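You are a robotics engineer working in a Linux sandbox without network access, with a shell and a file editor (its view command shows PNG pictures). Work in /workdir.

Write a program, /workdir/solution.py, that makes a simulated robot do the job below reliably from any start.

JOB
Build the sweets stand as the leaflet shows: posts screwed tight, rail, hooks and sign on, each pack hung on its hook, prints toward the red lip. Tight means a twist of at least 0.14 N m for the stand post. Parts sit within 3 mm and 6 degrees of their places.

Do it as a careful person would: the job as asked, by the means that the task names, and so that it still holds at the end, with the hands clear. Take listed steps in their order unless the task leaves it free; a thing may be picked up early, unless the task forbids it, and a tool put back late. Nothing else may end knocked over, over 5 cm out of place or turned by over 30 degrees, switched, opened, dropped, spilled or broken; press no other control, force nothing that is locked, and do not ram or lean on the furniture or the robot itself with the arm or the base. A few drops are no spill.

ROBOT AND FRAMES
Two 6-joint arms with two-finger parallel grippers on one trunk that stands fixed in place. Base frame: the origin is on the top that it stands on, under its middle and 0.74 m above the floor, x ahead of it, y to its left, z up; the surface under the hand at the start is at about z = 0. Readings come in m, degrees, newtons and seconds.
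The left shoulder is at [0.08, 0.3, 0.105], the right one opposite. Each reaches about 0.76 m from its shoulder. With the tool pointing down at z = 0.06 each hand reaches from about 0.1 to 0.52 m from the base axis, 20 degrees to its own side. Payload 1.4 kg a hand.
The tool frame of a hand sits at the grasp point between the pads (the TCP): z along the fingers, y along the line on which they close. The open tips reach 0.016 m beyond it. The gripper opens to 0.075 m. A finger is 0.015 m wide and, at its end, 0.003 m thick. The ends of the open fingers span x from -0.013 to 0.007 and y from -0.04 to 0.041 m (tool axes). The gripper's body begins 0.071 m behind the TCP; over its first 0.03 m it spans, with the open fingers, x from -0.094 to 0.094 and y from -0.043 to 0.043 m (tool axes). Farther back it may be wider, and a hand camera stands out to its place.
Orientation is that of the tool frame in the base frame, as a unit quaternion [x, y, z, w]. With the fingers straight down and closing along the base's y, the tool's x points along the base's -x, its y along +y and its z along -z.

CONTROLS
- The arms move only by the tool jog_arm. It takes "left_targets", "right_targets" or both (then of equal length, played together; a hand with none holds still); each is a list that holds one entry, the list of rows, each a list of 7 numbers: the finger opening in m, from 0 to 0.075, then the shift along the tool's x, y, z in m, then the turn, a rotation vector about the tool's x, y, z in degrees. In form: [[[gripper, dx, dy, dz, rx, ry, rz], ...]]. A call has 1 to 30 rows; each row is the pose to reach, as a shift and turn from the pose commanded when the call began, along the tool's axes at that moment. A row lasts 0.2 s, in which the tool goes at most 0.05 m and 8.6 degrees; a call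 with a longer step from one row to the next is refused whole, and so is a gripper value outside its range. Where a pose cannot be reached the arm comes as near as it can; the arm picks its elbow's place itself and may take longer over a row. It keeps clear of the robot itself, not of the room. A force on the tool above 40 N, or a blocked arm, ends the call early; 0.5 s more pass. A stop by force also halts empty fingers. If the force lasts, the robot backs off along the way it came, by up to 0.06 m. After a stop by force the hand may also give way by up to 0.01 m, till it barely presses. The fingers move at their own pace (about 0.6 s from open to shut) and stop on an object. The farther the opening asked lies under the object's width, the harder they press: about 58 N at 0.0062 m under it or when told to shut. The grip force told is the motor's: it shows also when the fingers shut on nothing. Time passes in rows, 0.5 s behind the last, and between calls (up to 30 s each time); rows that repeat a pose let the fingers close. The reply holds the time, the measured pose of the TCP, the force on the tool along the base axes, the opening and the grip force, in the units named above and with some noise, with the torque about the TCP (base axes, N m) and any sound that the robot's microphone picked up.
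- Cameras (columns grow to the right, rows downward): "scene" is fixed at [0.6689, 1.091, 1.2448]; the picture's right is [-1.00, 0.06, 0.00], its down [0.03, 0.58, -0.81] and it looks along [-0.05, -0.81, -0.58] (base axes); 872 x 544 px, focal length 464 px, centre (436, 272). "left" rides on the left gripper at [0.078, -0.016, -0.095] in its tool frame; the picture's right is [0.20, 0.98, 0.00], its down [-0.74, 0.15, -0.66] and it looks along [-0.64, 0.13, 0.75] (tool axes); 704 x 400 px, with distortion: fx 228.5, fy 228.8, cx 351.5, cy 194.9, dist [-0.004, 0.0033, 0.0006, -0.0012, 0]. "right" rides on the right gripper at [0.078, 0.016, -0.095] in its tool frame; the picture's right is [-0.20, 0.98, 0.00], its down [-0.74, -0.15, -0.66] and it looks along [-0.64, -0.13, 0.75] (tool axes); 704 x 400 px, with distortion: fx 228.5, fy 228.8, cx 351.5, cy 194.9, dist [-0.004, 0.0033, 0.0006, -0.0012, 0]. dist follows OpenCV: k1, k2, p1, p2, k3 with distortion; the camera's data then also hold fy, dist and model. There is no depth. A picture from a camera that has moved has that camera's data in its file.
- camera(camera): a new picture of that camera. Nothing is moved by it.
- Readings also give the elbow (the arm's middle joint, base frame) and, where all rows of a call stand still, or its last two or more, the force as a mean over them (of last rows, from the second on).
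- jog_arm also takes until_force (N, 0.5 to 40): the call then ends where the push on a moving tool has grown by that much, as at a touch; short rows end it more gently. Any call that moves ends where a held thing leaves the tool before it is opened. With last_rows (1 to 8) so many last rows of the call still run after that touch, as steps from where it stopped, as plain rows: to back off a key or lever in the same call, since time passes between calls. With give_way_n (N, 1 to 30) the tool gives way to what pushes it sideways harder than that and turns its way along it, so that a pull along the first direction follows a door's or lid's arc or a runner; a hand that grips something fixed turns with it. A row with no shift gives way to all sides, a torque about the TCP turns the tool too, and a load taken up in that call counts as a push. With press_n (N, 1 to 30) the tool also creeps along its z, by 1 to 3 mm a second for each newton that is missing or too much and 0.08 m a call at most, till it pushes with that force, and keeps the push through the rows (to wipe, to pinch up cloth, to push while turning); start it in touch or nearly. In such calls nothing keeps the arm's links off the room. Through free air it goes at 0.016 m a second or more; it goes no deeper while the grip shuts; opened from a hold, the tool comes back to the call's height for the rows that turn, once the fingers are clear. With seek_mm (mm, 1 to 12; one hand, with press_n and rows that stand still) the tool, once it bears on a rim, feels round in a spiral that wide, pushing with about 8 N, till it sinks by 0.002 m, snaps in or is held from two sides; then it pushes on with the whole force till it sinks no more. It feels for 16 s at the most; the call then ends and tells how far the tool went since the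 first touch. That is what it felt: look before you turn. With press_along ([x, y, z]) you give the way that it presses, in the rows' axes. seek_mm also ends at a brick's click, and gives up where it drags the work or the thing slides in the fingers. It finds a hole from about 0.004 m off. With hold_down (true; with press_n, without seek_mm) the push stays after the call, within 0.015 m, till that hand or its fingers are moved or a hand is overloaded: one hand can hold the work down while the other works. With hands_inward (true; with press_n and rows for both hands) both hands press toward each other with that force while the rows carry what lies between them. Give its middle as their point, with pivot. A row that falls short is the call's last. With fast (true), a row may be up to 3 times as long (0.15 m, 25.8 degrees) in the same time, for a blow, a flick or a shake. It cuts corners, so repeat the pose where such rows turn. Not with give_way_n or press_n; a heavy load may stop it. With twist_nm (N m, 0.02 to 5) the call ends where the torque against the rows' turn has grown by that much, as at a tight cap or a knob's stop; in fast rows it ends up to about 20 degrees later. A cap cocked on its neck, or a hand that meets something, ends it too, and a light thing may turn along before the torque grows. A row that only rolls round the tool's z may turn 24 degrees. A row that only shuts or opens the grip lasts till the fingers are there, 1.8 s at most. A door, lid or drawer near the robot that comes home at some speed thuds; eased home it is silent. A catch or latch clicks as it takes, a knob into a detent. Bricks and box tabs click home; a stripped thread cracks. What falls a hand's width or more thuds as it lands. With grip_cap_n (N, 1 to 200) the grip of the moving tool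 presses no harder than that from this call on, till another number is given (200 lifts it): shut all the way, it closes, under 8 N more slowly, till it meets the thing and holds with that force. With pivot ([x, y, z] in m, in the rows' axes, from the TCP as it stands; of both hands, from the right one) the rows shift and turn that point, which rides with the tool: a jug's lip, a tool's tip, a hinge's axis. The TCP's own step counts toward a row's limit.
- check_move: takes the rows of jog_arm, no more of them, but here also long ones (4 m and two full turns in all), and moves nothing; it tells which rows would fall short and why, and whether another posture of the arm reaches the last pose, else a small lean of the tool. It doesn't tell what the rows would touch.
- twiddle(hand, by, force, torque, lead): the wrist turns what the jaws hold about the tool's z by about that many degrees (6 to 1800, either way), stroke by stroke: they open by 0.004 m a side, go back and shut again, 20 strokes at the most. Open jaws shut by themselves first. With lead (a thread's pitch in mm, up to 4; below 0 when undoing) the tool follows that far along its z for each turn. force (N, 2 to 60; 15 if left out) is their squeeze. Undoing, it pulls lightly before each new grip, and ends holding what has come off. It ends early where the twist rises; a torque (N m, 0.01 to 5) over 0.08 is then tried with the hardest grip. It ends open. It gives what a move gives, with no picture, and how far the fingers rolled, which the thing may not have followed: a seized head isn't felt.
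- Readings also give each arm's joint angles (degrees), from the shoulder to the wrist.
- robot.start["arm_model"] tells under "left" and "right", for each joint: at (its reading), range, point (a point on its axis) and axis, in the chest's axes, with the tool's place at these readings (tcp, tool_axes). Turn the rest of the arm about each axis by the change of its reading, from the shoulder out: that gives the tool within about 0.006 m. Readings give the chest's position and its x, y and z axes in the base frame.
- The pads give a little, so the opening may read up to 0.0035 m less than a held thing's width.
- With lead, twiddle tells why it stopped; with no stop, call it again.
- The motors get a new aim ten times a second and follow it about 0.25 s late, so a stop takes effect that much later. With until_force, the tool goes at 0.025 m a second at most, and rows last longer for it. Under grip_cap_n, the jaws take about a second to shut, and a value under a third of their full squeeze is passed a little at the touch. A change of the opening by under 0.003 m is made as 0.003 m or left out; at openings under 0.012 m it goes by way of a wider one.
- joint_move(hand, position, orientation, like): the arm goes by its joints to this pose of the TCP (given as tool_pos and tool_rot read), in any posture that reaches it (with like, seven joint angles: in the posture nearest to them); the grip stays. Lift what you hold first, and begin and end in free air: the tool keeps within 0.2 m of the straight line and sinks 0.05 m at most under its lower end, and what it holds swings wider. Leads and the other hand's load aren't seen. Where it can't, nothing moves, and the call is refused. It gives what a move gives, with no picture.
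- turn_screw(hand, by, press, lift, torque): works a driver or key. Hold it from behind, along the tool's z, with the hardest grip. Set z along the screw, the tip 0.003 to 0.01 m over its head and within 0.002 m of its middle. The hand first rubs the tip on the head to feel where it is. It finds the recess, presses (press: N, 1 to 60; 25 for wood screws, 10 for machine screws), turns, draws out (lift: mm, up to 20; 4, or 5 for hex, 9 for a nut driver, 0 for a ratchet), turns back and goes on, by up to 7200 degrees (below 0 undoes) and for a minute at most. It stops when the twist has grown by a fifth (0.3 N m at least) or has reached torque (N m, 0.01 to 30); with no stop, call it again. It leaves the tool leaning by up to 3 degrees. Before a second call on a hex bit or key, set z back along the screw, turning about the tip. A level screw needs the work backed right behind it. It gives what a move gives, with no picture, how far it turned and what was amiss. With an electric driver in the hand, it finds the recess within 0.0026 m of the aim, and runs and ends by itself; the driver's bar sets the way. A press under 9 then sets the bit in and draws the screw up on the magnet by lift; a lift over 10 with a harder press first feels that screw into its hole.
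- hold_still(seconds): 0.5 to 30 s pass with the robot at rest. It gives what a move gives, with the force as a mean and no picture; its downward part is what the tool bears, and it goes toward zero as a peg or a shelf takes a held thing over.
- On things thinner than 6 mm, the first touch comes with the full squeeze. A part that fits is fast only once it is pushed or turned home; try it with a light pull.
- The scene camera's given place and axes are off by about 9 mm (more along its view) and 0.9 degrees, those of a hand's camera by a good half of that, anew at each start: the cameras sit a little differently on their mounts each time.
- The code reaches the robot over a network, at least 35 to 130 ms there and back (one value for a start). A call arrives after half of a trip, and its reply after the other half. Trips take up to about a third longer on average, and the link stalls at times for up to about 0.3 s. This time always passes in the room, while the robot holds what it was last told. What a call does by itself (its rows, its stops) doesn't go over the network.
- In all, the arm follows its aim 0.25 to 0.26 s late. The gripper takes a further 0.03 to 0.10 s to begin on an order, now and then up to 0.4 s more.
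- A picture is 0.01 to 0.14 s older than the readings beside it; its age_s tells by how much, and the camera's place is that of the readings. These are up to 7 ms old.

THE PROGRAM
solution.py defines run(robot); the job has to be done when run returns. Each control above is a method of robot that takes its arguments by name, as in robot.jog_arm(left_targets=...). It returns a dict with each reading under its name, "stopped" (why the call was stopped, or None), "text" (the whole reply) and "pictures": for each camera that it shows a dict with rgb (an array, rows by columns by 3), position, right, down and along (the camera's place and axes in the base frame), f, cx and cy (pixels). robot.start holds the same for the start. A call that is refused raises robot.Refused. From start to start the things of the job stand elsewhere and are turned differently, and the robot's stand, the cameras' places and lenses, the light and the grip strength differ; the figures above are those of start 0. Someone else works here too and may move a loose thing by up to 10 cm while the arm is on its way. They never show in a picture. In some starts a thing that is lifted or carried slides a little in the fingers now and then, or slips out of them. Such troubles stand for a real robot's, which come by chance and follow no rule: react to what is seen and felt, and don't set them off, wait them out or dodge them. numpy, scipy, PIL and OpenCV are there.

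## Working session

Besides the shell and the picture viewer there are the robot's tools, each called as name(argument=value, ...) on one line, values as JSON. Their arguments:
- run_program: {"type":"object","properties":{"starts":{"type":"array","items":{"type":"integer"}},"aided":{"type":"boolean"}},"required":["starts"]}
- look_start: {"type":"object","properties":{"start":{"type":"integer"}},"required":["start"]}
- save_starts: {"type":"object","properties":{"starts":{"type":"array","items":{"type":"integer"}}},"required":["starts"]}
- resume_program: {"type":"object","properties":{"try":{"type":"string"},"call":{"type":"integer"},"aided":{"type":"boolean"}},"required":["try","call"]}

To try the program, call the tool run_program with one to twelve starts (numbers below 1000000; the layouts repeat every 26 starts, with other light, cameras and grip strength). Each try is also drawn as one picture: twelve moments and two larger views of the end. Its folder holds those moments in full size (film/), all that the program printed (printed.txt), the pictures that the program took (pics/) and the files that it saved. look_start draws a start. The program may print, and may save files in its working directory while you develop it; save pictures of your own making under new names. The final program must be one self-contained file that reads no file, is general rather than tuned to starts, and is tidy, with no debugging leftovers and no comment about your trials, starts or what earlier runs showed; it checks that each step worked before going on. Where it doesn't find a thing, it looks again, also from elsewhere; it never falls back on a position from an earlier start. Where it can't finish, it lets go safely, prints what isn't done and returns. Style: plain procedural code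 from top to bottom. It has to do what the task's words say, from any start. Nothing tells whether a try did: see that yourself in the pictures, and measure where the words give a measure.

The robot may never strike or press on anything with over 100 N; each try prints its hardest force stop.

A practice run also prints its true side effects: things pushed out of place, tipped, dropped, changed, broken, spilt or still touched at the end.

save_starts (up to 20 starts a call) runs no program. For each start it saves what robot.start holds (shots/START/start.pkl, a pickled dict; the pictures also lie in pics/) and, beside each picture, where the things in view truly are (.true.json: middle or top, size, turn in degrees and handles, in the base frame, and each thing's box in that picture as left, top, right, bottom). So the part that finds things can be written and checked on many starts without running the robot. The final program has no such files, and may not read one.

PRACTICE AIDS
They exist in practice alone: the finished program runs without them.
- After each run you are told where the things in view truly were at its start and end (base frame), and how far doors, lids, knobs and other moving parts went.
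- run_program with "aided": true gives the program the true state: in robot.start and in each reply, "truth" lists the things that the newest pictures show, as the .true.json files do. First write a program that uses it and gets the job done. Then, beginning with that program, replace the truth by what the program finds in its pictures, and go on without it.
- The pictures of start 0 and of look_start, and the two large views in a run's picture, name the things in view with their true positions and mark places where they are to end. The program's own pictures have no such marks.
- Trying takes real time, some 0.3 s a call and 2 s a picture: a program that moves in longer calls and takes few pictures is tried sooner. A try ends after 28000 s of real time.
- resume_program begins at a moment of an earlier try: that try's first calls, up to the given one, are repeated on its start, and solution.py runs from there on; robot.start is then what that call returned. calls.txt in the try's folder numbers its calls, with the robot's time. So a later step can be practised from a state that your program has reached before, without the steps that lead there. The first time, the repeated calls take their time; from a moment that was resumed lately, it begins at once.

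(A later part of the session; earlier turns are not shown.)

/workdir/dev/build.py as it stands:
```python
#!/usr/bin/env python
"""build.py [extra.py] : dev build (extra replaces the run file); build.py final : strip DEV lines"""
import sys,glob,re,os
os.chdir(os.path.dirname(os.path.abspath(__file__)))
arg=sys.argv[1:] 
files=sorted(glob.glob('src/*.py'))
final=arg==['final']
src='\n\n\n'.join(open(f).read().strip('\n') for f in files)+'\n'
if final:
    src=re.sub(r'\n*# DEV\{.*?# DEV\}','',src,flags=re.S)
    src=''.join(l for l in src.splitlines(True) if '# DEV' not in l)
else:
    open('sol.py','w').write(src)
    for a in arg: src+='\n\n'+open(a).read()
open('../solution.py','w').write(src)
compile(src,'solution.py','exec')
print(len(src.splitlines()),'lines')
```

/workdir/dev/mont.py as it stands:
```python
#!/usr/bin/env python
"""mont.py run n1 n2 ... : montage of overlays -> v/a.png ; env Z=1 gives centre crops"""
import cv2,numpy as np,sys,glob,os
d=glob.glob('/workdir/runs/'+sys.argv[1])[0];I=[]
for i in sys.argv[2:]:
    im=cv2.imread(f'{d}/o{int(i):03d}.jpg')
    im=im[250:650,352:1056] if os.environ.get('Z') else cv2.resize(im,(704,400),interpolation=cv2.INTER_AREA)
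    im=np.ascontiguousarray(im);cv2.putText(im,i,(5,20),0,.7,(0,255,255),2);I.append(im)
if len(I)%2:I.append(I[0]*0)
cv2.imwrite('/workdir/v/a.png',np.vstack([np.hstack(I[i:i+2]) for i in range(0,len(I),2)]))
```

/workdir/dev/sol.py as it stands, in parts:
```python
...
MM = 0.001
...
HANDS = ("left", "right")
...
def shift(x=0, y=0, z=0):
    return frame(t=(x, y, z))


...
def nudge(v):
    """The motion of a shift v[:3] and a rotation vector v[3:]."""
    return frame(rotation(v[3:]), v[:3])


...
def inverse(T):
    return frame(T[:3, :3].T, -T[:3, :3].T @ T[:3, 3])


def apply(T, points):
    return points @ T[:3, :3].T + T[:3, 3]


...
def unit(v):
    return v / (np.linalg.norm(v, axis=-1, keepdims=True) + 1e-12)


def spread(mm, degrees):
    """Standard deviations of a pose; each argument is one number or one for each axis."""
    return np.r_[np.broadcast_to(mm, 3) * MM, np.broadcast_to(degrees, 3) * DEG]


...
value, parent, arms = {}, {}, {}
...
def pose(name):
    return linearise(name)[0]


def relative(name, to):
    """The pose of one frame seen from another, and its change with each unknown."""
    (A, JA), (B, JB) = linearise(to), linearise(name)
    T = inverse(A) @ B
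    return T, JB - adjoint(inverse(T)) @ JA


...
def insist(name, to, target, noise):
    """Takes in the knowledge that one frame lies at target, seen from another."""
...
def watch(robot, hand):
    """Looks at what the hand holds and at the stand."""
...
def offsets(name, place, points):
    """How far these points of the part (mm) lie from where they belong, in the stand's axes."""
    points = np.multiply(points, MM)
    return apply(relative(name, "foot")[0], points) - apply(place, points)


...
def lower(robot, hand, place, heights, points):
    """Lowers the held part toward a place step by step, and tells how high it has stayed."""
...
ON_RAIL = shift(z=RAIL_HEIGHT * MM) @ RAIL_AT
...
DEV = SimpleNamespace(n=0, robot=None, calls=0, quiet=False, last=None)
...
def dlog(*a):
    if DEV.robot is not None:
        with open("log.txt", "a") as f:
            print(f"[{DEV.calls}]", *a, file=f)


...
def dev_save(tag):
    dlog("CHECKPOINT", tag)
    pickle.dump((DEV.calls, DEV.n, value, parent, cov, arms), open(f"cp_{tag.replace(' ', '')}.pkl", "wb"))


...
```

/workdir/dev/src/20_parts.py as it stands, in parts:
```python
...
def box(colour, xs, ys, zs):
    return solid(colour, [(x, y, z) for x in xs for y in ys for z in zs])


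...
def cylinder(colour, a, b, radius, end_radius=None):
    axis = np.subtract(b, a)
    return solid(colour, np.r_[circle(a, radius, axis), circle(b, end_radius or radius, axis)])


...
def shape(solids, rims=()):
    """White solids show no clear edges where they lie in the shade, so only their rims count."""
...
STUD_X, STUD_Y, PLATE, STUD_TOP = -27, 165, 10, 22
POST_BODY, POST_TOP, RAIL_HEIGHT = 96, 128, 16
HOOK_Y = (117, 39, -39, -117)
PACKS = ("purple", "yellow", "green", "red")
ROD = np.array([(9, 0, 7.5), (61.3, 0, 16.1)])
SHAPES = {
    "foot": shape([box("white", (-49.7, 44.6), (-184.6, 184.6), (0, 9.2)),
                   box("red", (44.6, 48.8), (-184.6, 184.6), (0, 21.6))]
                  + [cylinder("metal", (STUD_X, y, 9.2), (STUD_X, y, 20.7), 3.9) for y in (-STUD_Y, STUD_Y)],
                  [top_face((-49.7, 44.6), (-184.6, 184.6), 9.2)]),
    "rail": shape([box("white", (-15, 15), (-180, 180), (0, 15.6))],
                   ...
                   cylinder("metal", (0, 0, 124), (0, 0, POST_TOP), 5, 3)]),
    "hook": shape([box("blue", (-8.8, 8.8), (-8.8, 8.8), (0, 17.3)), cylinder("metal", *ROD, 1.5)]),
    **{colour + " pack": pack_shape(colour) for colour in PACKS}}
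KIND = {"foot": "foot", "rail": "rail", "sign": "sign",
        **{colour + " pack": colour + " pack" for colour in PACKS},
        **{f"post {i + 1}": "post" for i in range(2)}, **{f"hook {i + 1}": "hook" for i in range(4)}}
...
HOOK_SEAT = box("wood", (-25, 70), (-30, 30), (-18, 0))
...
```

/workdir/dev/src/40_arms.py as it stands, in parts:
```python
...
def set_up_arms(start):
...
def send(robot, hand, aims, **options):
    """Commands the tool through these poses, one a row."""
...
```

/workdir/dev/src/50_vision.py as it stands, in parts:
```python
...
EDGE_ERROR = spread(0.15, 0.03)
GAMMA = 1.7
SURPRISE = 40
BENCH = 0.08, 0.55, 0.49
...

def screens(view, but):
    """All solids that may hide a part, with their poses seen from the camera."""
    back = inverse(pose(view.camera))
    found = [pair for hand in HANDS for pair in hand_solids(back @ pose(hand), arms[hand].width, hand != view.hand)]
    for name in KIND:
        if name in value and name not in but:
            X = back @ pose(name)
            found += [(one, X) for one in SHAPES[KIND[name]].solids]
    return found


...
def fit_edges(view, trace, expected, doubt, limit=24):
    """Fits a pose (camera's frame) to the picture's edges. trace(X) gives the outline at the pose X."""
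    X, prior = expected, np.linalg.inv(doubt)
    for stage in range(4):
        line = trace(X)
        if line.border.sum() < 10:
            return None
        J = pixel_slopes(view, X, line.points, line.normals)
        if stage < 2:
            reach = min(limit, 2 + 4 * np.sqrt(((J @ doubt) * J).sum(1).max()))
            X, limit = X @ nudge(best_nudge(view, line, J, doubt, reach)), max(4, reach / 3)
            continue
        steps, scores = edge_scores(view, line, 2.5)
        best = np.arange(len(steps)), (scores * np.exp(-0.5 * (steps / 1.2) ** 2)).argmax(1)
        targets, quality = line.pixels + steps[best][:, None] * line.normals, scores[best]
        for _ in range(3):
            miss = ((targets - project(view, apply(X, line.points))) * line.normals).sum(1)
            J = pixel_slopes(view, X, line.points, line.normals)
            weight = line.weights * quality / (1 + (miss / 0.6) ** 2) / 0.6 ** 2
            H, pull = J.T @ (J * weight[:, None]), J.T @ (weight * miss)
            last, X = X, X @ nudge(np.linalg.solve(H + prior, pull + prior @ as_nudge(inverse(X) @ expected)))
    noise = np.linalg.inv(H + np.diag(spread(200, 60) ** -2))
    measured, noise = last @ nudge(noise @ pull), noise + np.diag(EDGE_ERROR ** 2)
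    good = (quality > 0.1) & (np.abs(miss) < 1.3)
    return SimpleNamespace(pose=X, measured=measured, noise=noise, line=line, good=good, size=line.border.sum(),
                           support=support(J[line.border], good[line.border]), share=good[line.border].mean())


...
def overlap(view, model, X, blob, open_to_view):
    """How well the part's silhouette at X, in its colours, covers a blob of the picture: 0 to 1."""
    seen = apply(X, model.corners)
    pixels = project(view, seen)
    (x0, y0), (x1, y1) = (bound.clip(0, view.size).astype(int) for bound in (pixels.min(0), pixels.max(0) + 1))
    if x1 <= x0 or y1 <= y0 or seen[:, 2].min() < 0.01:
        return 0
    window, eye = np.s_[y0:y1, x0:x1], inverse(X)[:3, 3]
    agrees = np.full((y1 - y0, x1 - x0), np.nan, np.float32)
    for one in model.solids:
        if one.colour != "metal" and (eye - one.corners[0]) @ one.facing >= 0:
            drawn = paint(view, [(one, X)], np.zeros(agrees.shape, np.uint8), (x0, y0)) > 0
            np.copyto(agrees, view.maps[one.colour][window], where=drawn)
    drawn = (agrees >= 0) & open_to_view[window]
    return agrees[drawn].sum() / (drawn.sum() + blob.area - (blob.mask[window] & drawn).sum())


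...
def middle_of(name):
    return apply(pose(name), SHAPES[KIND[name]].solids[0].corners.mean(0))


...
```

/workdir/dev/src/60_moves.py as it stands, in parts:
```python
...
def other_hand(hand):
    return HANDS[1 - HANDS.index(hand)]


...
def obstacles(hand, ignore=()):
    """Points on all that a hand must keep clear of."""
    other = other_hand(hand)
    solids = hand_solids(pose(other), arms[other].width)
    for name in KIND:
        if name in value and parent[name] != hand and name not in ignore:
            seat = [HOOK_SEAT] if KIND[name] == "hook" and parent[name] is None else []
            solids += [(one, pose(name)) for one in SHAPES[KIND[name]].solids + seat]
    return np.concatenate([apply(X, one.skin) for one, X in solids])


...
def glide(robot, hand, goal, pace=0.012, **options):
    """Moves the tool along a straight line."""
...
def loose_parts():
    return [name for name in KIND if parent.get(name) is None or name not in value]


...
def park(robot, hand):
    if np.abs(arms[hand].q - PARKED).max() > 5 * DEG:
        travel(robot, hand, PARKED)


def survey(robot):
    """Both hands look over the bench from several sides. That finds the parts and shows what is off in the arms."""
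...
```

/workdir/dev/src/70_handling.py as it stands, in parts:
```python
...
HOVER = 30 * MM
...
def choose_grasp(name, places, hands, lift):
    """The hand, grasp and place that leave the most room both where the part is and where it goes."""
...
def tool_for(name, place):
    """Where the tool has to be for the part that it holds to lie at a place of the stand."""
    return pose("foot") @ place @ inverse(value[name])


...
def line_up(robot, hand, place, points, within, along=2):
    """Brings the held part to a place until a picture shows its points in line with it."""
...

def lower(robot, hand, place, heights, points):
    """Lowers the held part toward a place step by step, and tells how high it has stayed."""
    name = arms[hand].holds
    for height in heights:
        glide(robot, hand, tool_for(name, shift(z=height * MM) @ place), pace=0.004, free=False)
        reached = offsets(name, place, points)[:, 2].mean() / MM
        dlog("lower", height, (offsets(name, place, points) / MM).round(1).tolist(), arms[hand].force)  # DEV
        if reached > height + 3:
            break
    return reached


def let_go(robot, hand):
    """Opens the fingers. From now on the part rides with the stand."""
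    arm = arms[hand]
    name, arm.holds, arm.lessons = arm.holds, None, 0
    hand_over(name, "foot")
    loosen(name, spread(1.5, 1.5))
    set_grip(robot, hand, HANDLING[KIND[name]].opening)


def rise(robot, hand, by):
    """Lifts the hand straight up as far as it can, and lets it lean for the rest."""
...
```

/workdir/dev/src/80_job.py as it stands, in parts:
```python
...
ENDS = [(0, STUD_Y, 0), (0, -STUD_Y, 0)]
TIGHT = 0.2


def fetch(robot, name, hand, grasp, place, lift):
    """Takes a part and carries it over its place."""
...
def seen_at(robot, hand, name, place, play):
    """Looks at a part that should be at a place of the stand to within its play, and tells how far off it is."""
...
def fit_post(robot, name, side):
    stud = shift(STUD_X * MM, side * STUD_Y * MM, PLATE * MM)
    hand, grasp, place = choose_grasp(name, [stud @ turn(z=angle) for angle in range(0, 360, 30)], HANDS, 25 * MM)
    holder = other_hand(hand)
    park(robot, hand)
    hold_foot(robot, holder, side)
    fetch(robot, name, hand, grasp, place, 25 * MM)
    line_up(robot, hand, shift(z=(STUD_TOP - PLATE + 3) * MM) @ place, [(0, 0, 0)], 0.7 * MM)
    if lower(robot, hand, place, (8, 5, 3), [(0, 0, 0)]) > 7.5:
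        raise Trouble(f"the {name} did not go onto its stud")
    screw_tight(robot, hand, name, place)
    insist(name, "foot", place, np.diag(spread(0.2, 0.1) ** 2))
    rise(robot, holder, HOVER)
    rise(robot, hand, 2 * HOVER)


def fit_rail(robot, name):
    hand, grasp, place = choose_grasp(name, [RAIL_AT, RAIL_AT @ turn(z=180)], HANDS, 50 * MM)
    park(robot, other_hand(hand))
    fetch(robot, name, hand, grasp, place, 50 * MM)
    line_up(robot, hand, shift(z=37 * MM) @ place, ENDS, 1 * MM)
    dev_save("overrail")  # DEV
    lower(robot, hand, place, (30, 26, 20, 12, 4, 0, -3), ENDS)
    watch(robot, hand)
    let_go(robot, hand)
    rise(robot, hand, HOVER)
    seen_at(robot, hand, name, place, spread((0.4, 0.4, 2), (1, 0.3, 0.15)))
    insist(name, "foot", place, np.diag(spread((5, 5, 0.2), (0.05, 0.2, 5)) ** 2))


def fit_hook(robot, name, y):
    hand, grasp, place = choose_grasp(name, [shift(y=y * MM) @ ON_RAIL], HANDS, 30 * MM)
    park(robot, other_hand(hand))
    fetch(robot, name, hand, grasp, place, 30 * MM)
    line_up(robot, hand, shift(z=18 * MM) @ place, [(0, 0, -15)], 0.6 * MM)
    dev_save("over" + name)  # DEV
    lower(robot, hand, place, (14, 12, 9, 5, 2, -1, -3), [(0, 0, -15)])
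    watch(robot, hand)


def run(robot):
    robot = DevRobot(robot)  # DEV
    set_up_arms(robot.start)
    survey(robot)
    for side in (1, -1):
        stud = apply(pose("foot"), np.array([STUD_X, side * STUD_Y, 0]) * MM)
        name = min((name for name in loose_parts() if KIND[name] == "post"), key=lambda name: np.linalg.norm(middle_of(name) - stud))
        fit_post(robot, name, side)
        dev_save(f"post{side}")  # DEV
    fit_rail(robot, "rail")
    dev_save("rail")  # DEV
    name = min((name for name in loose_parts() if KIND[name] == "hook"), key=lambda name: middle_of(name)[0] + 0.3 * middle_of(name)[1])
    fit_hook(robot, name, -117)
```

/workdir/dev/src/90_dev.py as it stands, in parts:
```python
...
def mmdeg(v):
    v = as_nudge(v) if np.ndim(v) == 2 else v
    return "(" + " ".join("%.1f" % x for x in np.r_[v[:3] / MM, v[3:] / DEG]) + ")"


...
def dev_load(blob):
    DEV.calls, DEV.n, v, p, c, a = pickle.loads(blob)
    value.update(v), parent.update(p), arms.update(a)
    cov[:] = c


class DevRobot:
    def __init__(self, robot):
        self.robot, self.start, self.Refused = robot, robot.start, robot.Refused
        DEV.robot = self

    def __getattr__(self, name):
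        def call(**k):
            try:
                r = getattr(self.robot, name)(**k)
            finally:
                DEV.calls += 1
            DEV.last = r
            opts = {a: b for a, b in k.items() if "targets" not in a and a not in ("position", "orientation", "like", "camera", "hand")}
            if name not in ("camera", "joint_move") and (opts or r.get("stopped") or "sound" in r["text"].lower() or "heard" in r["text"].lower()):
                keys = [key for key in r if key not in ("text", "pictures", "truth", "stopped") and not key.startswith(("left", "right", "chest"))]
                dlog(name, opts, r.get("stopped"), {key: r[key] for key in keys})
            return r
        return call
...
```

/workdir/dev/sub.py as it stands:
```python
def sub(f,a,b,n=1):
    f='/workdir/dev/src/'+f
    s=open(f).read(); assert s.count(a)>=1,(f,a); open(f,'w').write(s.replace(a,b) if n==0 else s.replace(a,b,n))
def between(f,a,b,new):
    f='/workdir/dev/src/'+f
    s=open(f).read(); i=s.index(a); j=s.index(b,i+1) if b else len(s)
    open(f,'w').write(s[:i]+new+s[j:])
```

View /workdir/v/a.png

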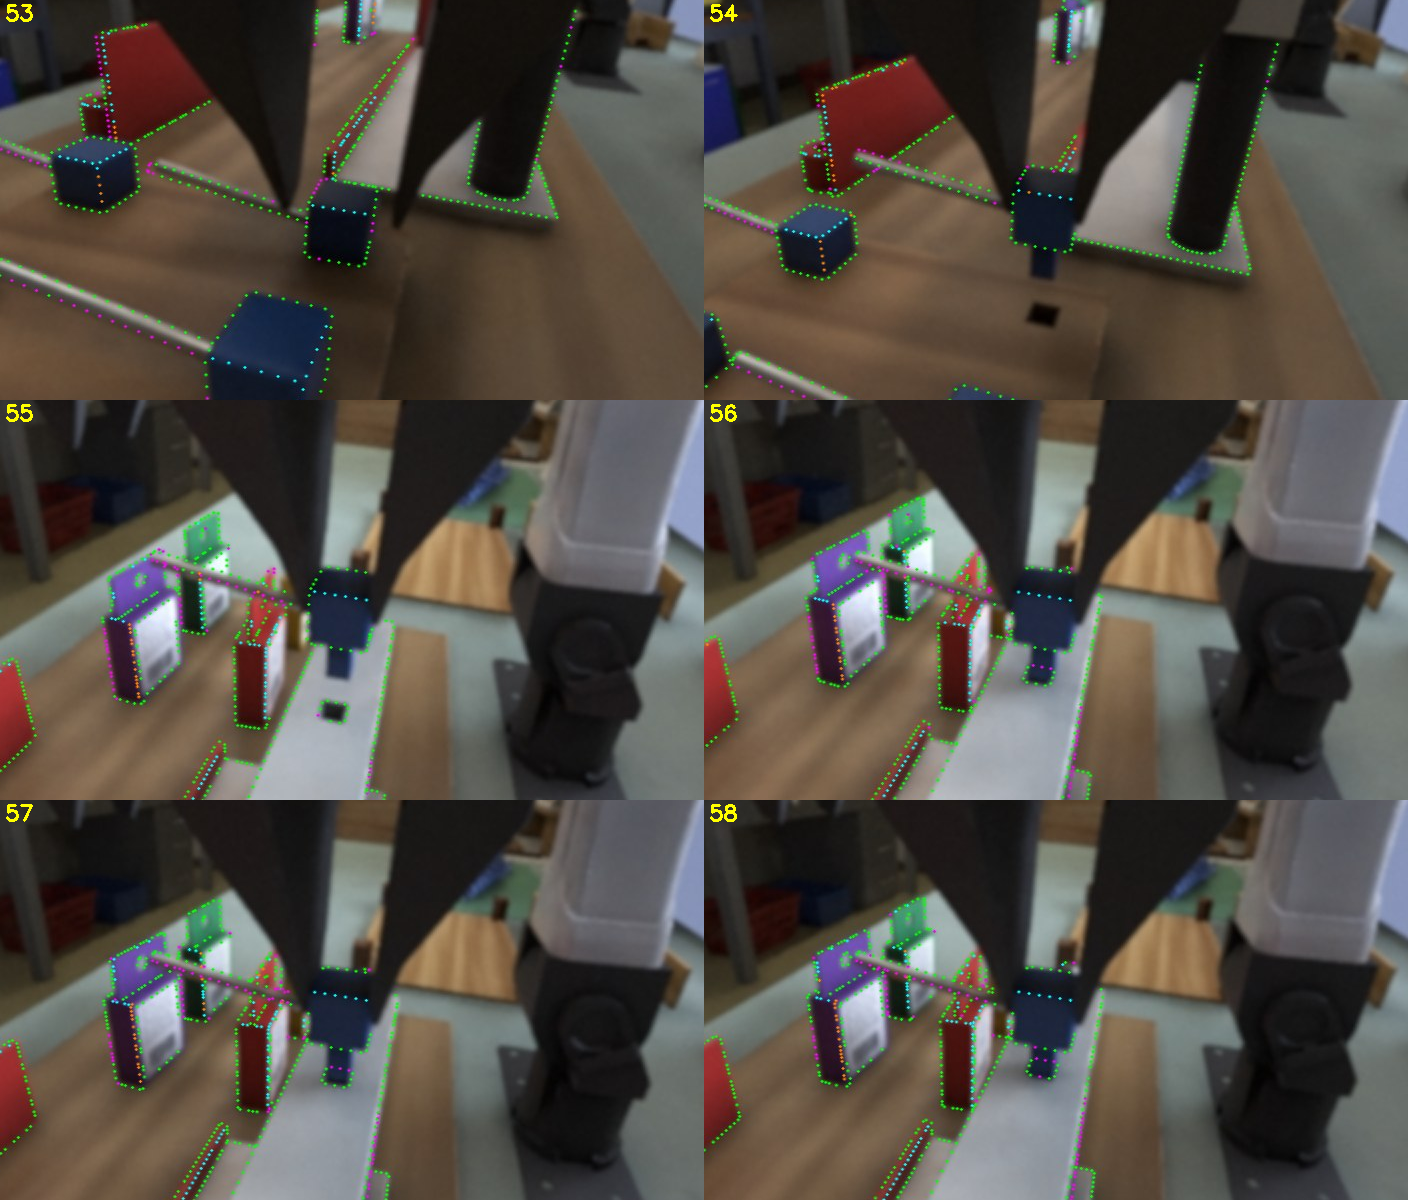

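```bash
cd /workdir/dev; cat >> src/90_dev.py <<'EOF'
EOF
python - <<'EOF'
from sub import *
sub('90_dev.py','class DevRobot:','''def dev_truth(robot, hand, *names):
    return [(t["name"][:12], t["centre"], t["yaw"], t.get("tilt")) for t in robot.camera(camera=hand).get("truth", []) if any(n in t["name"] for n in names)]


class DevRobot:''')
EOF
cat > e8.py <<'EOF'
def run(robot):
    dev_load(open('/workdir/runs/025_start1/cp_overhook1.pkl','rb').read());robot=DevRobot(robot)
    hand='left';arm=arms[hand];name='hook 1';place=shift(y=-117*MM)@ON_RAIL
    lower(robot, hand, place, (14,), [(0, 0, -15)])
    down=-pose(hand)[2,:3]
    r=send(robot,hand,[arm.aim]*4,press_n=12,seek_mm=4,press_along=down.tolist())
    print(r['text'][:900])
    print(offsets(name,place,[(0,0,-15)])/MM)
    watch(robot,hand)
    print(offsets(name,place,[(0,0,-15)])/MM, mmdeg(inverse(place)@relative(name,'foot')[0]))
    print([t for t in dev_truth(robot,hand,'hook','foot') if t[1][2]>.1 or 'foot' in t[0]])
EOF
./build.py e8.py
```

```text
1414 lines
```

resume_program(try="025_start1", call=273, aided=true)

```text
start 1: the program ran to its end; ended at 466 s after 4 calls; force stops 0; side effects: stand hook is still touched; picture: runs/026_start1/film.png
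truly, at the start (base frame, m): hook rail middle [0.325, -0.034, 0.016], turned 89.0 degrees; header sign middle [0.4, -0.034, 0.037], turned 91.0 degrees; display hook middle [0.362, 0.211, 0.028], turned 90.0 degrees; haw flakes pack middle [0.27, -0.279, 0.056], turned 94.0 degrees; display hook middle [0.362, 0.266, 0.028], turned 90.0 degrees; mint drops pack middle [0.355, -0.369, 0.056], turned 87.0 degrees; display hook middle [0.277, 0.211, 0.028], turned 90.0 degrees; ginger candy pack middle [0.27, -0.369, 0.056], turned 92.0 degrees; display hook middle [0.277, 0.266, 0.028], turned 90.0 degrees; plum candy pack middle [0.355, -0.279, 0.056], turned 85.0 degrees; stand post middle [0.17, -0.279, 0.072], turned 90.0 degrees; stand post middle [0.17, 0.211, 0.072], turned 90.0 degrees; hook block middle [0.293, 0.238, 0.017], turned 90.0 degrees; spice box middle [0.355, 0.517, 0.035], turned 87.0 degrees; sesame paste jar middle [0.235, 0.52, 0.033], turned 94.0 degrees; sweets stand board middle [0.285, -0.034, 0.004], turned 90.0 degrees
truly, at the end (base frame, m): hook rail middle [0.198, -0.036, 0.122], turned 90.0 degrees; header sign middle [0.399, -0.035, 0.037], turned 91.0 degrees; display hook middle [0.362, 0.21, 0.028], turned 90.0 degrees; haw flakes pack middle [0.27, -0.28, 0.056], turned 94.0 degrees; display hook middle [0.362, 0.265, 0.028], turned 90.0 degrees; mint drops pack middle [0.355, -0.37, 0.056], turned 87.0 degrees; display hook middle [0.225, -0.152, 0.132], turned 90.0 degrees; ginger candy pack middle [0.27, -0.37, 0.056], turned 92.0 degrees; display hook middle [0.277, 0.265, 0.028], turned 90.0 degrees; plum candy pack middle [0.355, -0.28, 0.056], turned 85.0 degrees; stand post middle [0.198, -0.2, 0.082], turned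 124.0 degrees; stand post middle [0.197, 0.13, 0.082], turned 84.0 degrees; stand foot middle [0.224, -0.035, 0.019], turned 90.0 degrees; sweets stand board middle [0.285, -0.035, 0.004], turned 90.0 degrees; sweet box leaflet middle [-0.184, -0.255, 0.145], turned 88.0 degrees; hook block middle [0.292, 0.237, 0.017], turned 90.0 degrees
time: 465.6
left_tool_pos: [0.1974, -0.1502, 0.1623]
left_tool_rot: [0.696, 0.668, -0.183, 0.193]
left_force: [0.6, -2.1, 1.7]
left_mean force: [1.41, -1.91, 7.69]
left_wrist_torque: [0.09, -0.02, 0.06]
left_width: 0.017
left_finger_force: 54.4
left_joint angles: [71.5, 27.3, 0.0, 64.4, 58.6, 80.8, -18.4]
left_elbow: [0.1048, 0.1661, 0.3401]
right_tool_pos: [0.3791, -0.2935, 0.1885]
right_tool_rot: [0.002, 0.988, 0.002, 0.154]
right_force: [-0.3, 0.3, 0.0]
right_mean force: [0.42, -0.08, -1.29]
right_wrist_torque: [0.0, 0.03, 0.01]
right_width: 0.0478
right_finger_force: 0.0
right_joint angles: [1.1, 5.2, 0.0, 84.2, 72.9, 90.1, 1.3]
right_elbow: [0.1039, -0.2991, 0.368]
left joints allow a turn about the tool's z of: [100.0, -140.0]
the left tool went since the first touch: [0.0004, -0.0026, -0.0151]
chest position: [-0.0001, -0.0, 0.1049]
chest axes: [[1.0, 0.0, 0.0], [0.0, 1.0, 0.0], [
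[[ 1.31827675 -4.00425578 -0.40019468]]
[[ 1.25468811 -2.91910553 -0.73893458]] (1.0 -2.1 -0.8 -3.2 -1.1 0.2)
[('hook rail', [0.198, -0.036, 0.122], 90.0, 0), ('display hook', [0.225, -0.152, 0.132], 90.0, 1), ('stand foot', [0.224, -0.035, 0.019], 90.0, 0)]
```

```bash
cd /workdir/dev; ls ../runs/025_start1/pics | tail -18 | tr '\n' ' '; cat > zoom.py <<'EOF'
#!/usr/bin/env python
"""zoom.py run  n:x:y[:half] ... crops of overlay (coords in the 1408x800 overlay) -> v/a.png"""
import cv2,numpy as np,sys,glob
d=glob.glob('/workdir/runs/'+sys.argv[1])[0];I=[]
for a in sys.argv[2:]:
    n,x,y,*h=map(int,a.split(':'));h=h[0] if h else 140
    im=cv2.imread(f'{d}/o{n:03d}.jpg');im=cv2.copyMakeBorder(im,400,400,400,400,0)[400+y-h*2//3:400+y+h*2//3,400+x-h:400+x+h]
    im=cv2.resize(im,(750,500),interpolation=cv2.INTER_CUBIC);cv2.putText(im,str(n),(5,20),0,.7,(0,255,255),2);I.append(im)
if len(I)%2:I.append(I[0]*0)
cv2.imwrite('/workdir/v/a.png',np.vstack([np.hstack(I[i:i+2]) for i in range(0,len(I),2)]))
EOF
chmod +x zoom.py; ./zoom.py 025_start1 54:620:460 53:560:580:200 55:620:480 52:600:520:200
```

```text
284_left.json 284_left.png 289_left.json 289_left.png 292_left.json 292_left.png 294_left.json 294_left.png 304_left.json 304_left.png 306_left.json 306_left.png 311_left.json 311_left.png 313_left.json 313_left.png 317_left.json 317_left.png 
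```

View /workdir/v/a.png

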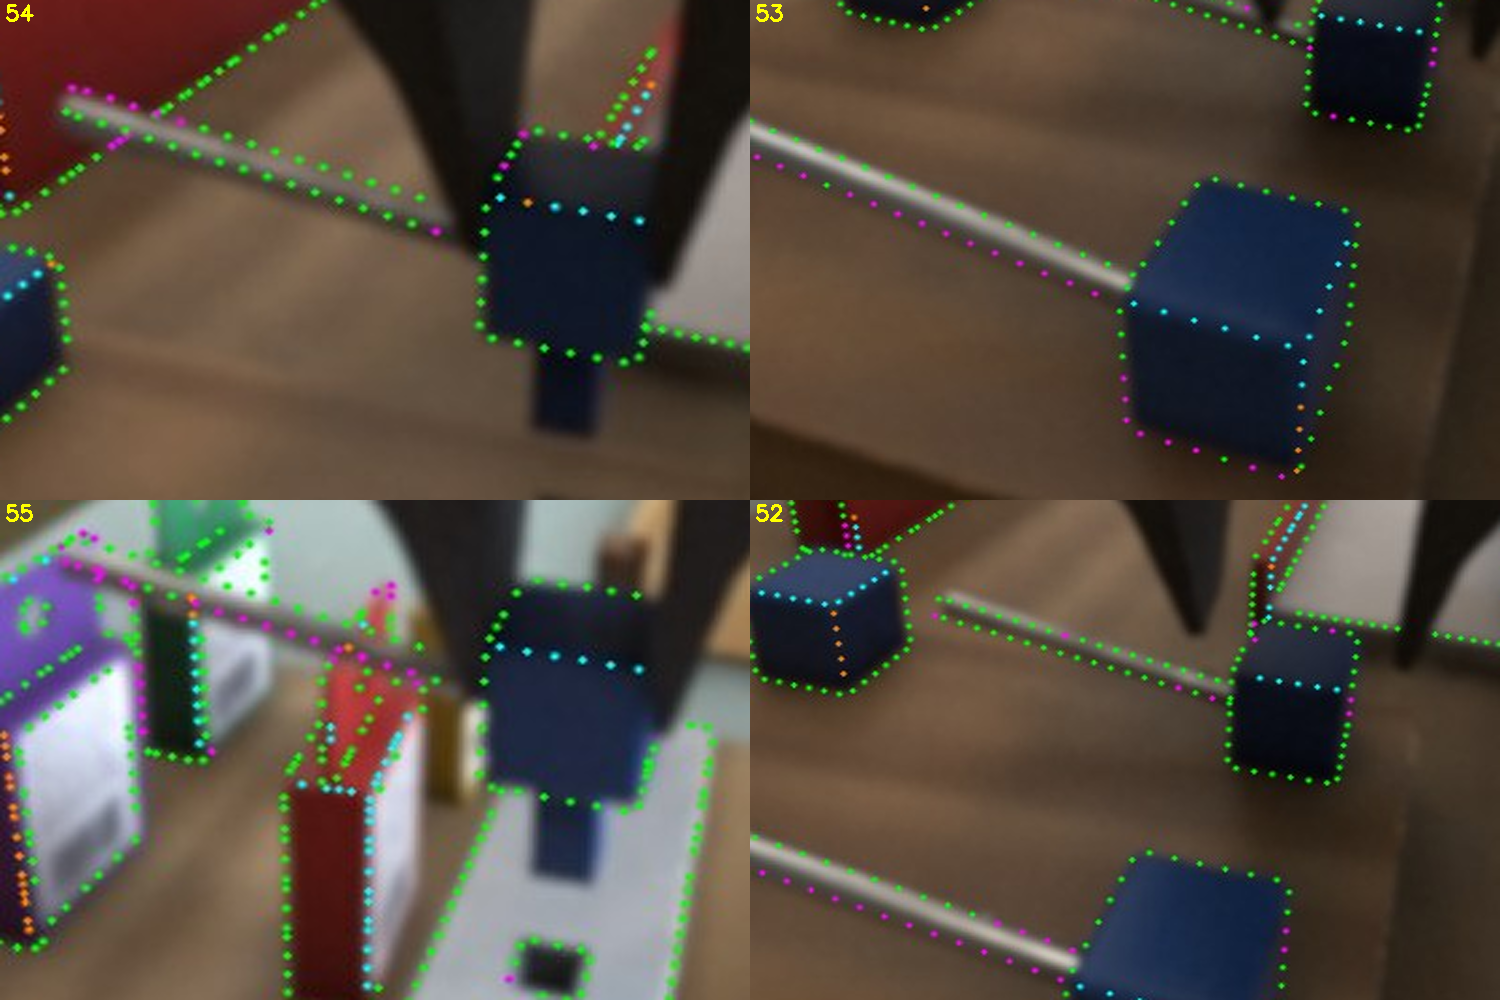

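```bash
cd /workdir/dev
python - <<'EOF'
from sub import *
sub('20_parts.py','''    "hook": shape([box("blue", (-8.8, 8.8), (-8.8, 8.8), (0, 17.3)), cylinder("metal", *ROD, 1.5)]),''',
'''    "hook": shape([box("blue", (-8.8, 8.8), (-8.8, 8.8), (0, 17.3)), cylinder("metal", *ROD, 1.5),
                   box("blue", (-3.9, 3.9), (-3.9, 3.9), (-PEG, 0))]),''')
sub('20_parts.py','POST_BODY, POST_TOP, RAIL_HEIGHT = 96, 128, 16','POST_BODY, POST_TOP, RAIL_HEIGHT, PEG = 96, 128, 16, 15')
sub('50_vision.py','''    for name in KIND:
        if name in value and name not in but:
            X = back @ pose(name)
            found += [(one, X) for one in SHAPES[KIND[name]].solids]
    return found
''','''    for name in KIND:
        if name in value:
            X = back @ pose(name)
            found += [(one, X) for one in SHAPES[KIND[name]].solids * (name not in but) + seat_of(name)]
    return found
''')
sub('50_vision.py','''def screens(view, but):''','''def seat_of(name):
    """The piece of the wooden block in which a hook waits."""
    waiting = KIND[name] == "hook" and parent[name] is None and value[name][2, 2] > 0.97
    return [HOOK_SEAT] if waiting else []


def screens(view, but):''')
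sub('60_moves.py','''            seat = [HOOK_SEAT] if KIND[name] == "hook" and parent[name] is None else []
            solids += [(one, pose(name)) for one in SHAPES[KIND[name]].solids + seat]''','''            solids += [(one, pose(name)) for one in SHAPES[KIND[name]].solids + seat_of(name)]''')
sub('50_vision.py','''        if one.colour != "metal" and (eye''','''        if np.median(np.ptp(one.corners, axis=0)) > 12 * MM and (eye''')
sub('50_vision.py','''    measured, noise = last @ nudge(noise @ pull), noise + np.diag(EDGE_ERROR ** 2)
''','''    measured, noise = last @ nudge(noise @ pull), noise + np.diag(EDGE_ERROR ** 2)
    farther = (line.points.mean(0) - inverse(X)[:3, 3]) * SIZE_ERROR / np.linalg.norm(line.points.std(0))
    noise[:3, :3] += np.outer(farther, farther)
''')
sub('50_vision.py','GAMMA = 1.7\n','SIZE_ERROR = 0.4 * MM\nGAMMA = 1.7\n')
between('70_handling.py','def lower(','def let_go(','''def ease_in(robot, hand, place, distances, points, way=(0, 0, 1)):
    """Moves the held part toward a place step by step, and tells how far out (mm, along the way) it has stayed."""
    name = arms[hand].holds
    for distance in distances:
        glide(robot, hand, tool_for(name, shift(*np.multiply(way, distance * MM)) @ place), pace=0.004, free=False)
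        out = offsets(name, place, points) @ way / MM
        dlog("ease", distance, (offsets(name, place, points) / MM).round(1).tolist(), arms[hand].force)  # DEV
        if out.mean() > distance + 2.5:
            break
    return out.max()


def seek(robot, hand):
    """Feels round for the hole under the held part, and pushes the part home."""
    reply = send(robot, hand, [arms[hand].aim] * 4, press_n=12, seek_mm=5, press_along=(-pose(hand)[2, :3]).tolist())
    dlog("seek", [v for k, v in reply.items() if "went" in k])  # DEV


''')
sub('80_job.py','if lower(robot, hand, place, (8, 5, 3)','if ease_in(robot, hand, place, (8, 5, 3)')
sub('80_job.py','    lower(robot, hand, place, (30, 26, 20, 12, 4, 0, -3), ENDS)','    ease_in(robot, hand, place, (30, 26, 20, 12, 4, 0, -2), ENDS)')
between('80_job.py','def fit_hook(',None,'''def fit_hook(robot, name, y):
    hand, grasp, place = choose_grasp(name, [shift(y=y * MM) @ ON_RAIL], HANDS, 30 * MM)
    park(robot, other_hand(hand))
    fetch(robot, name, hand, grasp, place, 30 * MM)
    peg = [(0, 0, -PEG)]
    line_up(robot, hand, shift(z=(PEG + 4) * MM) @ place, peg, 0.8 * MM)
    ease_in(robot, hand, place, (PEG - 1,), peg)
    seek(robot, hand)
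    dlog("after", offsets(name, place, peg) / MM)  # DEV
    let_go(robot, hand)
    rise(robot, hand, HOVER)
    seen_at(robot, hand, name, place, spread((0.3, 0.3, 3), (1, 1, 2)))
    insist(name, "foot", place, np.diag(spread((5, 5, 0.2), (0.7, 0.7, 5)) ** 2))


def fit_sign(robot, name):
    hand, grasp, place = choose_grasp(name, [ON_RAIL], HANDS, 35 * MM)
    park(robot, other_hand(hand))
    fetch(robot, name, hand, grasp, place, 35 * MM)
    line_up(robot, hand, shift(-0.5 * MM, 0, 23 * MM) @ place, ENDS, 1 * MM)
    dev_save("oversign")  # DEV
    ease_in(robot, hand, shift(-0.5 * MM) @ place, (18, 14, 10, 5, 0, -2), ENDS)
    watch(robot, hand)
    let_go(robot, hand)
    rise(robot, hand, 2 * HOVER)
    seen_at(robot, hand, name, place, spread((0.4, 0.4, 2), (1, 1, 0.15)))
    insist(name, "foot", place, np.diag(spread((5, 5, 0.2), (0.05, 0.5, 5)) ** 2))


def hang_pack(robot, name, hook):
    along = unit(ROD[1] - ROD[0])
    on_rod = ROD[0] + along * (HANG_X - ROD[0, 0]) / along[0]
    hole, tip = [(0, 0, PACK_HOLE)], np.linalg.norm(ROD[1] - on_rod)
    threaded = shift(*apply(value[hook], on_rod * MM) - (0, 0, PACK_HOLE * MM))
    hand, grasp, before = choose_grasp(name, [shift(*along * (tip + 22) * MM) @ threaded], HANDS, 5 * MM)
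    park(robot, other_hand(hand))
    fetch(robot, name, hand, grasp, before, 0)
    line_up(robot, hand, shift(*along * (tip + 5) * MM) @ threaded, hole, 0.9 * MM, along=0)
    dev_save("before" + name)  # DEV
    ease_in(robot, hand, threaded, (tip, tip - 5), hole, along)
    watch(robot, hand)
    ease_in(robot, hand, threaded, (tip - 12, 2), hole, along)
    hanging = shift(z=-3 * MM) @ threaded
    line_up(robot, hand, shift(z=1 * MM) @ hanging, hole, 1 * MM)
    let_go(robot, hand)
    rise(robot, hand, 1.5 * HOVER)
    seen_at(robot, hand, name, hanging, spread((4, 1, 1), (2, 3, 5)))


def run(robot):
    robot = DevRobot(robot)  # DEV
    set_up_arms(robot.start)
    survey(robot)
    for side in (1, -1):
        stud = apply(pose("foot"), np.array([STUD_X, side * STUD_Y, 0]) * MM)
        name = min((name for name in loose_parts() if KIND[name] == "post"), key=lambda name: np.linalg.norm(middle_of(name) - stud))
        fit_post(robot, name, side)
        dev_save(f"post{side}")  # DEV
    fit_rail(robot, "rail")
    dev_save("rail")  # DEV
    rest(robot)


def rest(robot):
    for y in HOOK_Y[::-1]:
        name = min((name for name in loose_parts() if KIND[name] == "hook"), key=lambda name: middle_of(name)[0] - 0.3 * middle_of(name)[1])
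        fit_hook(robot, name, y)
        dev_save(f"hook{y}")  # DEV
    fit_sign(robot, "sign")
    dev_save("sign")  # DEV
    packs(robot)


def packs(robot):
    for colour, y in zip(PACKS, HOOK_Y):
        hook = min((name for name in KIND if KIND[name] == "hook"), key=lambda name: abs(value[name][1, 3] - y * MM))
        hang_pack(robot, colour + " pack", hook)
        dev_save(colour)  # DEV
    for hand in HANDS:
        park(robot, hand)
''')
sub('80_job.py','TIGHT = 0.2\n','TIGHT = 0.2\nHANG_X, PACK_HOLE = 40, 83\n')
EOF
cat > r.sh <<'EOF'
#!/bin/bash
# r.sh run tag 'statements' : build a resume program; prints the call number
cd /workdir/dev
cat > er.py <<E
def run(robot):
    dev_load(open('/workdir/runs/$1/cp_$2.pkl','rb').read());robot=DevRobot(robot)
    $3
E
./build.py $4 er.py
python -c "import pickle;print('call',pickle.load(open('/workdir/runs/$1/cp_$2.pkl','rb'))[0])"
EOF
chmod +x r.sh; ./r.sh 025_start1 rail 'rest(robot)'
```

```text
1479 lines
call 245
```

resume_program(try="025_start1", call=245, aided=true)

```text
start 1: the program crashed; ended at 508 s after 52 calls; force stops 0; side effects: none; picture: runs/027_start1/film.png
truly, at the start (base frame, m): hook rail middle [0.325, -0.034, 0.016], turned 89.0 degrees; header sign middle [0.4, -0.034, 0.037], turned 91.0 degrees; display hook middle [0.362, 0.211, 0.028], turned 90.0 degrees; haw flakes pack middle [0.27, -0.279, 0.056], turned 94.0 degrees; display hook middle [0.362, 0.266, 0.028], turned 90.0 degrees; mint drops pack middle [0.355, -0.369, 0.056], turned 87.0 degrees; display hook middle [0.277, 0.211, 0.028], turned 90.0 degrees; ginger candy pack middle [0.27, -0.369, 0.056], turned 92.0 degrees; display hook middle [0.277, 0.266, 0.028], turned 90.0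 degrees; plum candy pack middle [0.355, -0.279, 0.056], turned 85.0 degrees; stand post middle [0.17, -0.279, 0.072], turned 90.0 degrees; stand post middle [0.17, 0.211, 0.072], turned 90.0 degrees; hook block middle [0.293, 0.238, 0.017], turned 90.0 degrees; spice box middle [0.355, 0.517, 0.035], turned 87.0 degrees; sesame paste jar middle [0.235, 0.52, 0.033], turned 94.0 degrees; sweets stand board middle [0.285, -0.034, 0.004], turned 90.0 degrees
truly, at the end (base frame, m): hook rail middle [0.198, -0.036, 0.122], turned 90.0 degrees; header sign middle [0.399, -0.035, 0.037], turned 91.0 degrees; display hook middle [0.361, 0.21, 0.028], turned 90.0 degrees; haw flakes pack middle [0.27, -0.28, 0.056], turned 94.0 degrees; display hook middle [0.361, 0.265, 0.028], turned 90.0 degrees; mint drops pack middle [0.355, -0.37, 0.056], turned 87.0 degrees; display hook middle [0.276, 0.21, 0.028], turned 90.0 degrees; ginger candy pack middle [0.27, -0.37, 0.056], turned 92.0 degrees; display hook middle [0.225, -0.157, 0.132], turned 82.0 degrees; plum candy pack middle [0.355, -0.28, 0.056], turned 85.0 degrees; stand post middle [0.198, -0.2, 0.082], turned 124.0 degrees; stand post middle [0.197, 0.13, 0.082], turned 84.0 degrees; hook block middle [0.292, 0.237, 0.017], turned 90.0 degrees; stand foot middle [0.224, -0.035, 0.019], turned 90.0 degrees; sweets stand board middle [0.285, -0.035, 0.004], turned 90.0 degrees; sesame paste jar middle [0.235, 0.52, 0.033], turned 94.0 degrees
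Traceback (most recent call last):
  File "solution.py", line 1479, in run
    rest(robot)
    ~~~~^^^^^^^
  File "solution.py", line 1389, in rest
    fit_hook(robot, name, y)
    ~~~~~~~~^^^^^^^^^^^^^^^^
  File "solution.py", line 1326, in fit_hook
    fetch(robot, name, hand, grasp, place, 30 * MM)
    ~~~~~^^^^^^^^^^^^^^^^^^^^^^^^^^^^^^^^^^^^^^^^^^
  File "solution.py", line 1211, in fetch
    if not pick(robot, hand, name, grasp):
           ~~~~^^^^^^^^^^^^^^^^^^^^^^^^^^
  File "solution.py", line 1092, in pick
    travel(robot, hand, above)
    ~~~~~~^^^^^^^^^^^^^^^^^^^^
  File "solution.py", line 951, in travel
    raise Trouble(f"the {hand} hand was held up on its way")
<run_path>.Trouble: the left hand was held up on its way
```

```bash
cd /workdir/runs/027_start1; cut -c1-170 log.txt; tail -8 calls.txt | tr '\n' ';'; cd ../../dev; Z=1 ./mont.py 027_start1 $(grep -oE "^\[[0-9]+\] o[0-9]+" ../runs/027_start1/log.txt | tail -4 | sed 's/.* o//')
```

```text
[245] FETCH hook 3 left (-0.0 5.9 26.4 112.8 112.8 -26.1) pitch 26
[250] o51 l fot:0.87/5 sin:0.67/2 pur:0.87/1 gre:0.58/0 po2:1.00/2 ho1:1.00/3 ho2:1.00/3 ho3:0.73/1 ho4:0.77/2 | yel:0.29/0 red:0.52/0
[254] o52 l fot:0.95/1 sin:0.62/1 pur:0.84/1 po2:1.00/1 ho1:0.79/3 ho2:0.90/4 ho3:0.87/1 ho4:0.86/4 | gre:0.51/0 red:0.36/0
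[256] o53 l fot:0.85/1 sin:0.82/0 pur:0.76/1 po2:1.00/1 ho1:0.68/3 ho2:0.95/4 ho3:0.88/0 ho4:0.84/1 |
[262] grasp off (0.6 -0.1 0.5 0.3 -0.0 -0.2)
[263] jog_arm {'grip_cap_n': 200} None {'time': 449.1}
[263] width 0.017
[265] o54 l fot:1.00/0 sin:0.78/2 pur:0.84/1 po2:1.00/1 ho1:1.00/1 ho2:0.75/1 ho3:0.76/1 ho4:0.74/3 |
[265] held (-0.2 -0.7 1.0 0.0 0.2 -0.1)
[272] o55 l fot:1.00/3 ral:0.97/0 sin:1.00/1 pur:0.86/1 gre:0.73/0 red:0.79/1 ho3:0.66/3 | po1:0.00/0
[273] off [[0.5, -0.8, -0.9]] (0.5 -0.8 -0.9 0.1 0.0 -0.0)
[274] off [[-0.8, 0.6, -0.6]] (-0.8 0.7 -0.6 -0.0 0.1 -0.2)
[275] off [[-0.9, 0.4, -1.6]] (-0.9 0.4 -1.6 0.0 0.1 0.2)
[276] off [[0.4, -1.0, 2.3]] (0.4 -0.9 2.3 -0.4 -0.0 0.1)
[277] off [[-0.4, -1.0, 2.3]] (-0.5 -0.9 2.3 -0.3 -0.2 -0.2)
[278] o56 l fot:1.00/1 ral:0.75/1 sin:1.00/1 pur:0.85/1 gre:0.84/0 red:0.86/1 ho3:0.70/1 | po1:0.00/0
[278] off [[0.0, -0.8, 2.0]] (-0.0 -0.8 2.0 -0.3 -0.2 -0.0)
[279] off [[0.2, -0.8, 0.5]] (0.3 -0.7 0.5 -0.3 0.2 0.1)
[280] o57 l fot:1.00/4 ral:0.87/1 sin:1.00/0 pur:0.84/1 yel:0.75/1 gre:0.83/1 red:0.83/1 ho3:0.64/0 | po1:0.00/0
[280] off [[-0.4, -0.8, 0.4]] (-0.3 -0.8 0.4 -0.3 0.2 0.1)
[281] off [[-1.0, 0.3, -1.3]] (-1.0 0.2 -1.3 0.1 -0.1 -0.3)
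[282] off [[0.1, -0.3, -0.0]] (0.1 -0.3 -0.0 -0.1 0.1 0.1)
[283] o58 l fot:0.94/2 ral:0.86/0 sin:1.00/0 pur:0.82/1 yel:0.57/1 gre:0.79/1 red:0.76/1 ho3:0.68/0 | po1:0.02/0
[283] off [[0.1, -0.3, -0.2]] (0.1 -0.2 -0.2 -0.1 0.0 0.1)
[284] ease 14 [[0.9, -1.3, 13.3]] [ 1.4 -4.2  1.7]
[285] jog_arm {'press_n': 12, 'seek_mm': 5, 'press_along': [0.4381250733669134, -0.009699089549048344, 0.898861695562311]} None {'time': 491.5, 'the left tool went since 
[285] seek [[0.0002, 0.0005, -0.0007]]
[285] after [[ 2.57134605 -5.78895967 -1.72335019]]
[290] o59 l fot:0.97/7 ral:0.67/1 sin:1.00/3 pur:0.85/2 gre:0.70/0 red:0.87/1 po1:0.80/0 ho3:0.84/8 | yel:0.40/1
[290] SEEN hook 3 (0.3 0.1 1.0 0.3 -0.1 -4.5) +- (0.2 0.3 0.4 0.8 0.6 0.9)
[290] CHECKPOINT hook-117
[290] FETCH hook 1 left (-0.0 3.2 27.2 118.7 118.7 -16.7) pitch 16
290 497.2 s camera;291 498.6 s jog_arm;292 500.7 s jog_arm;293 501.6 s jog_arm;294 505.0 s jog_arm;295 505.9 s jog_arm;296 506.9 s jog_arm;297 507.8 s jog_arm;
```

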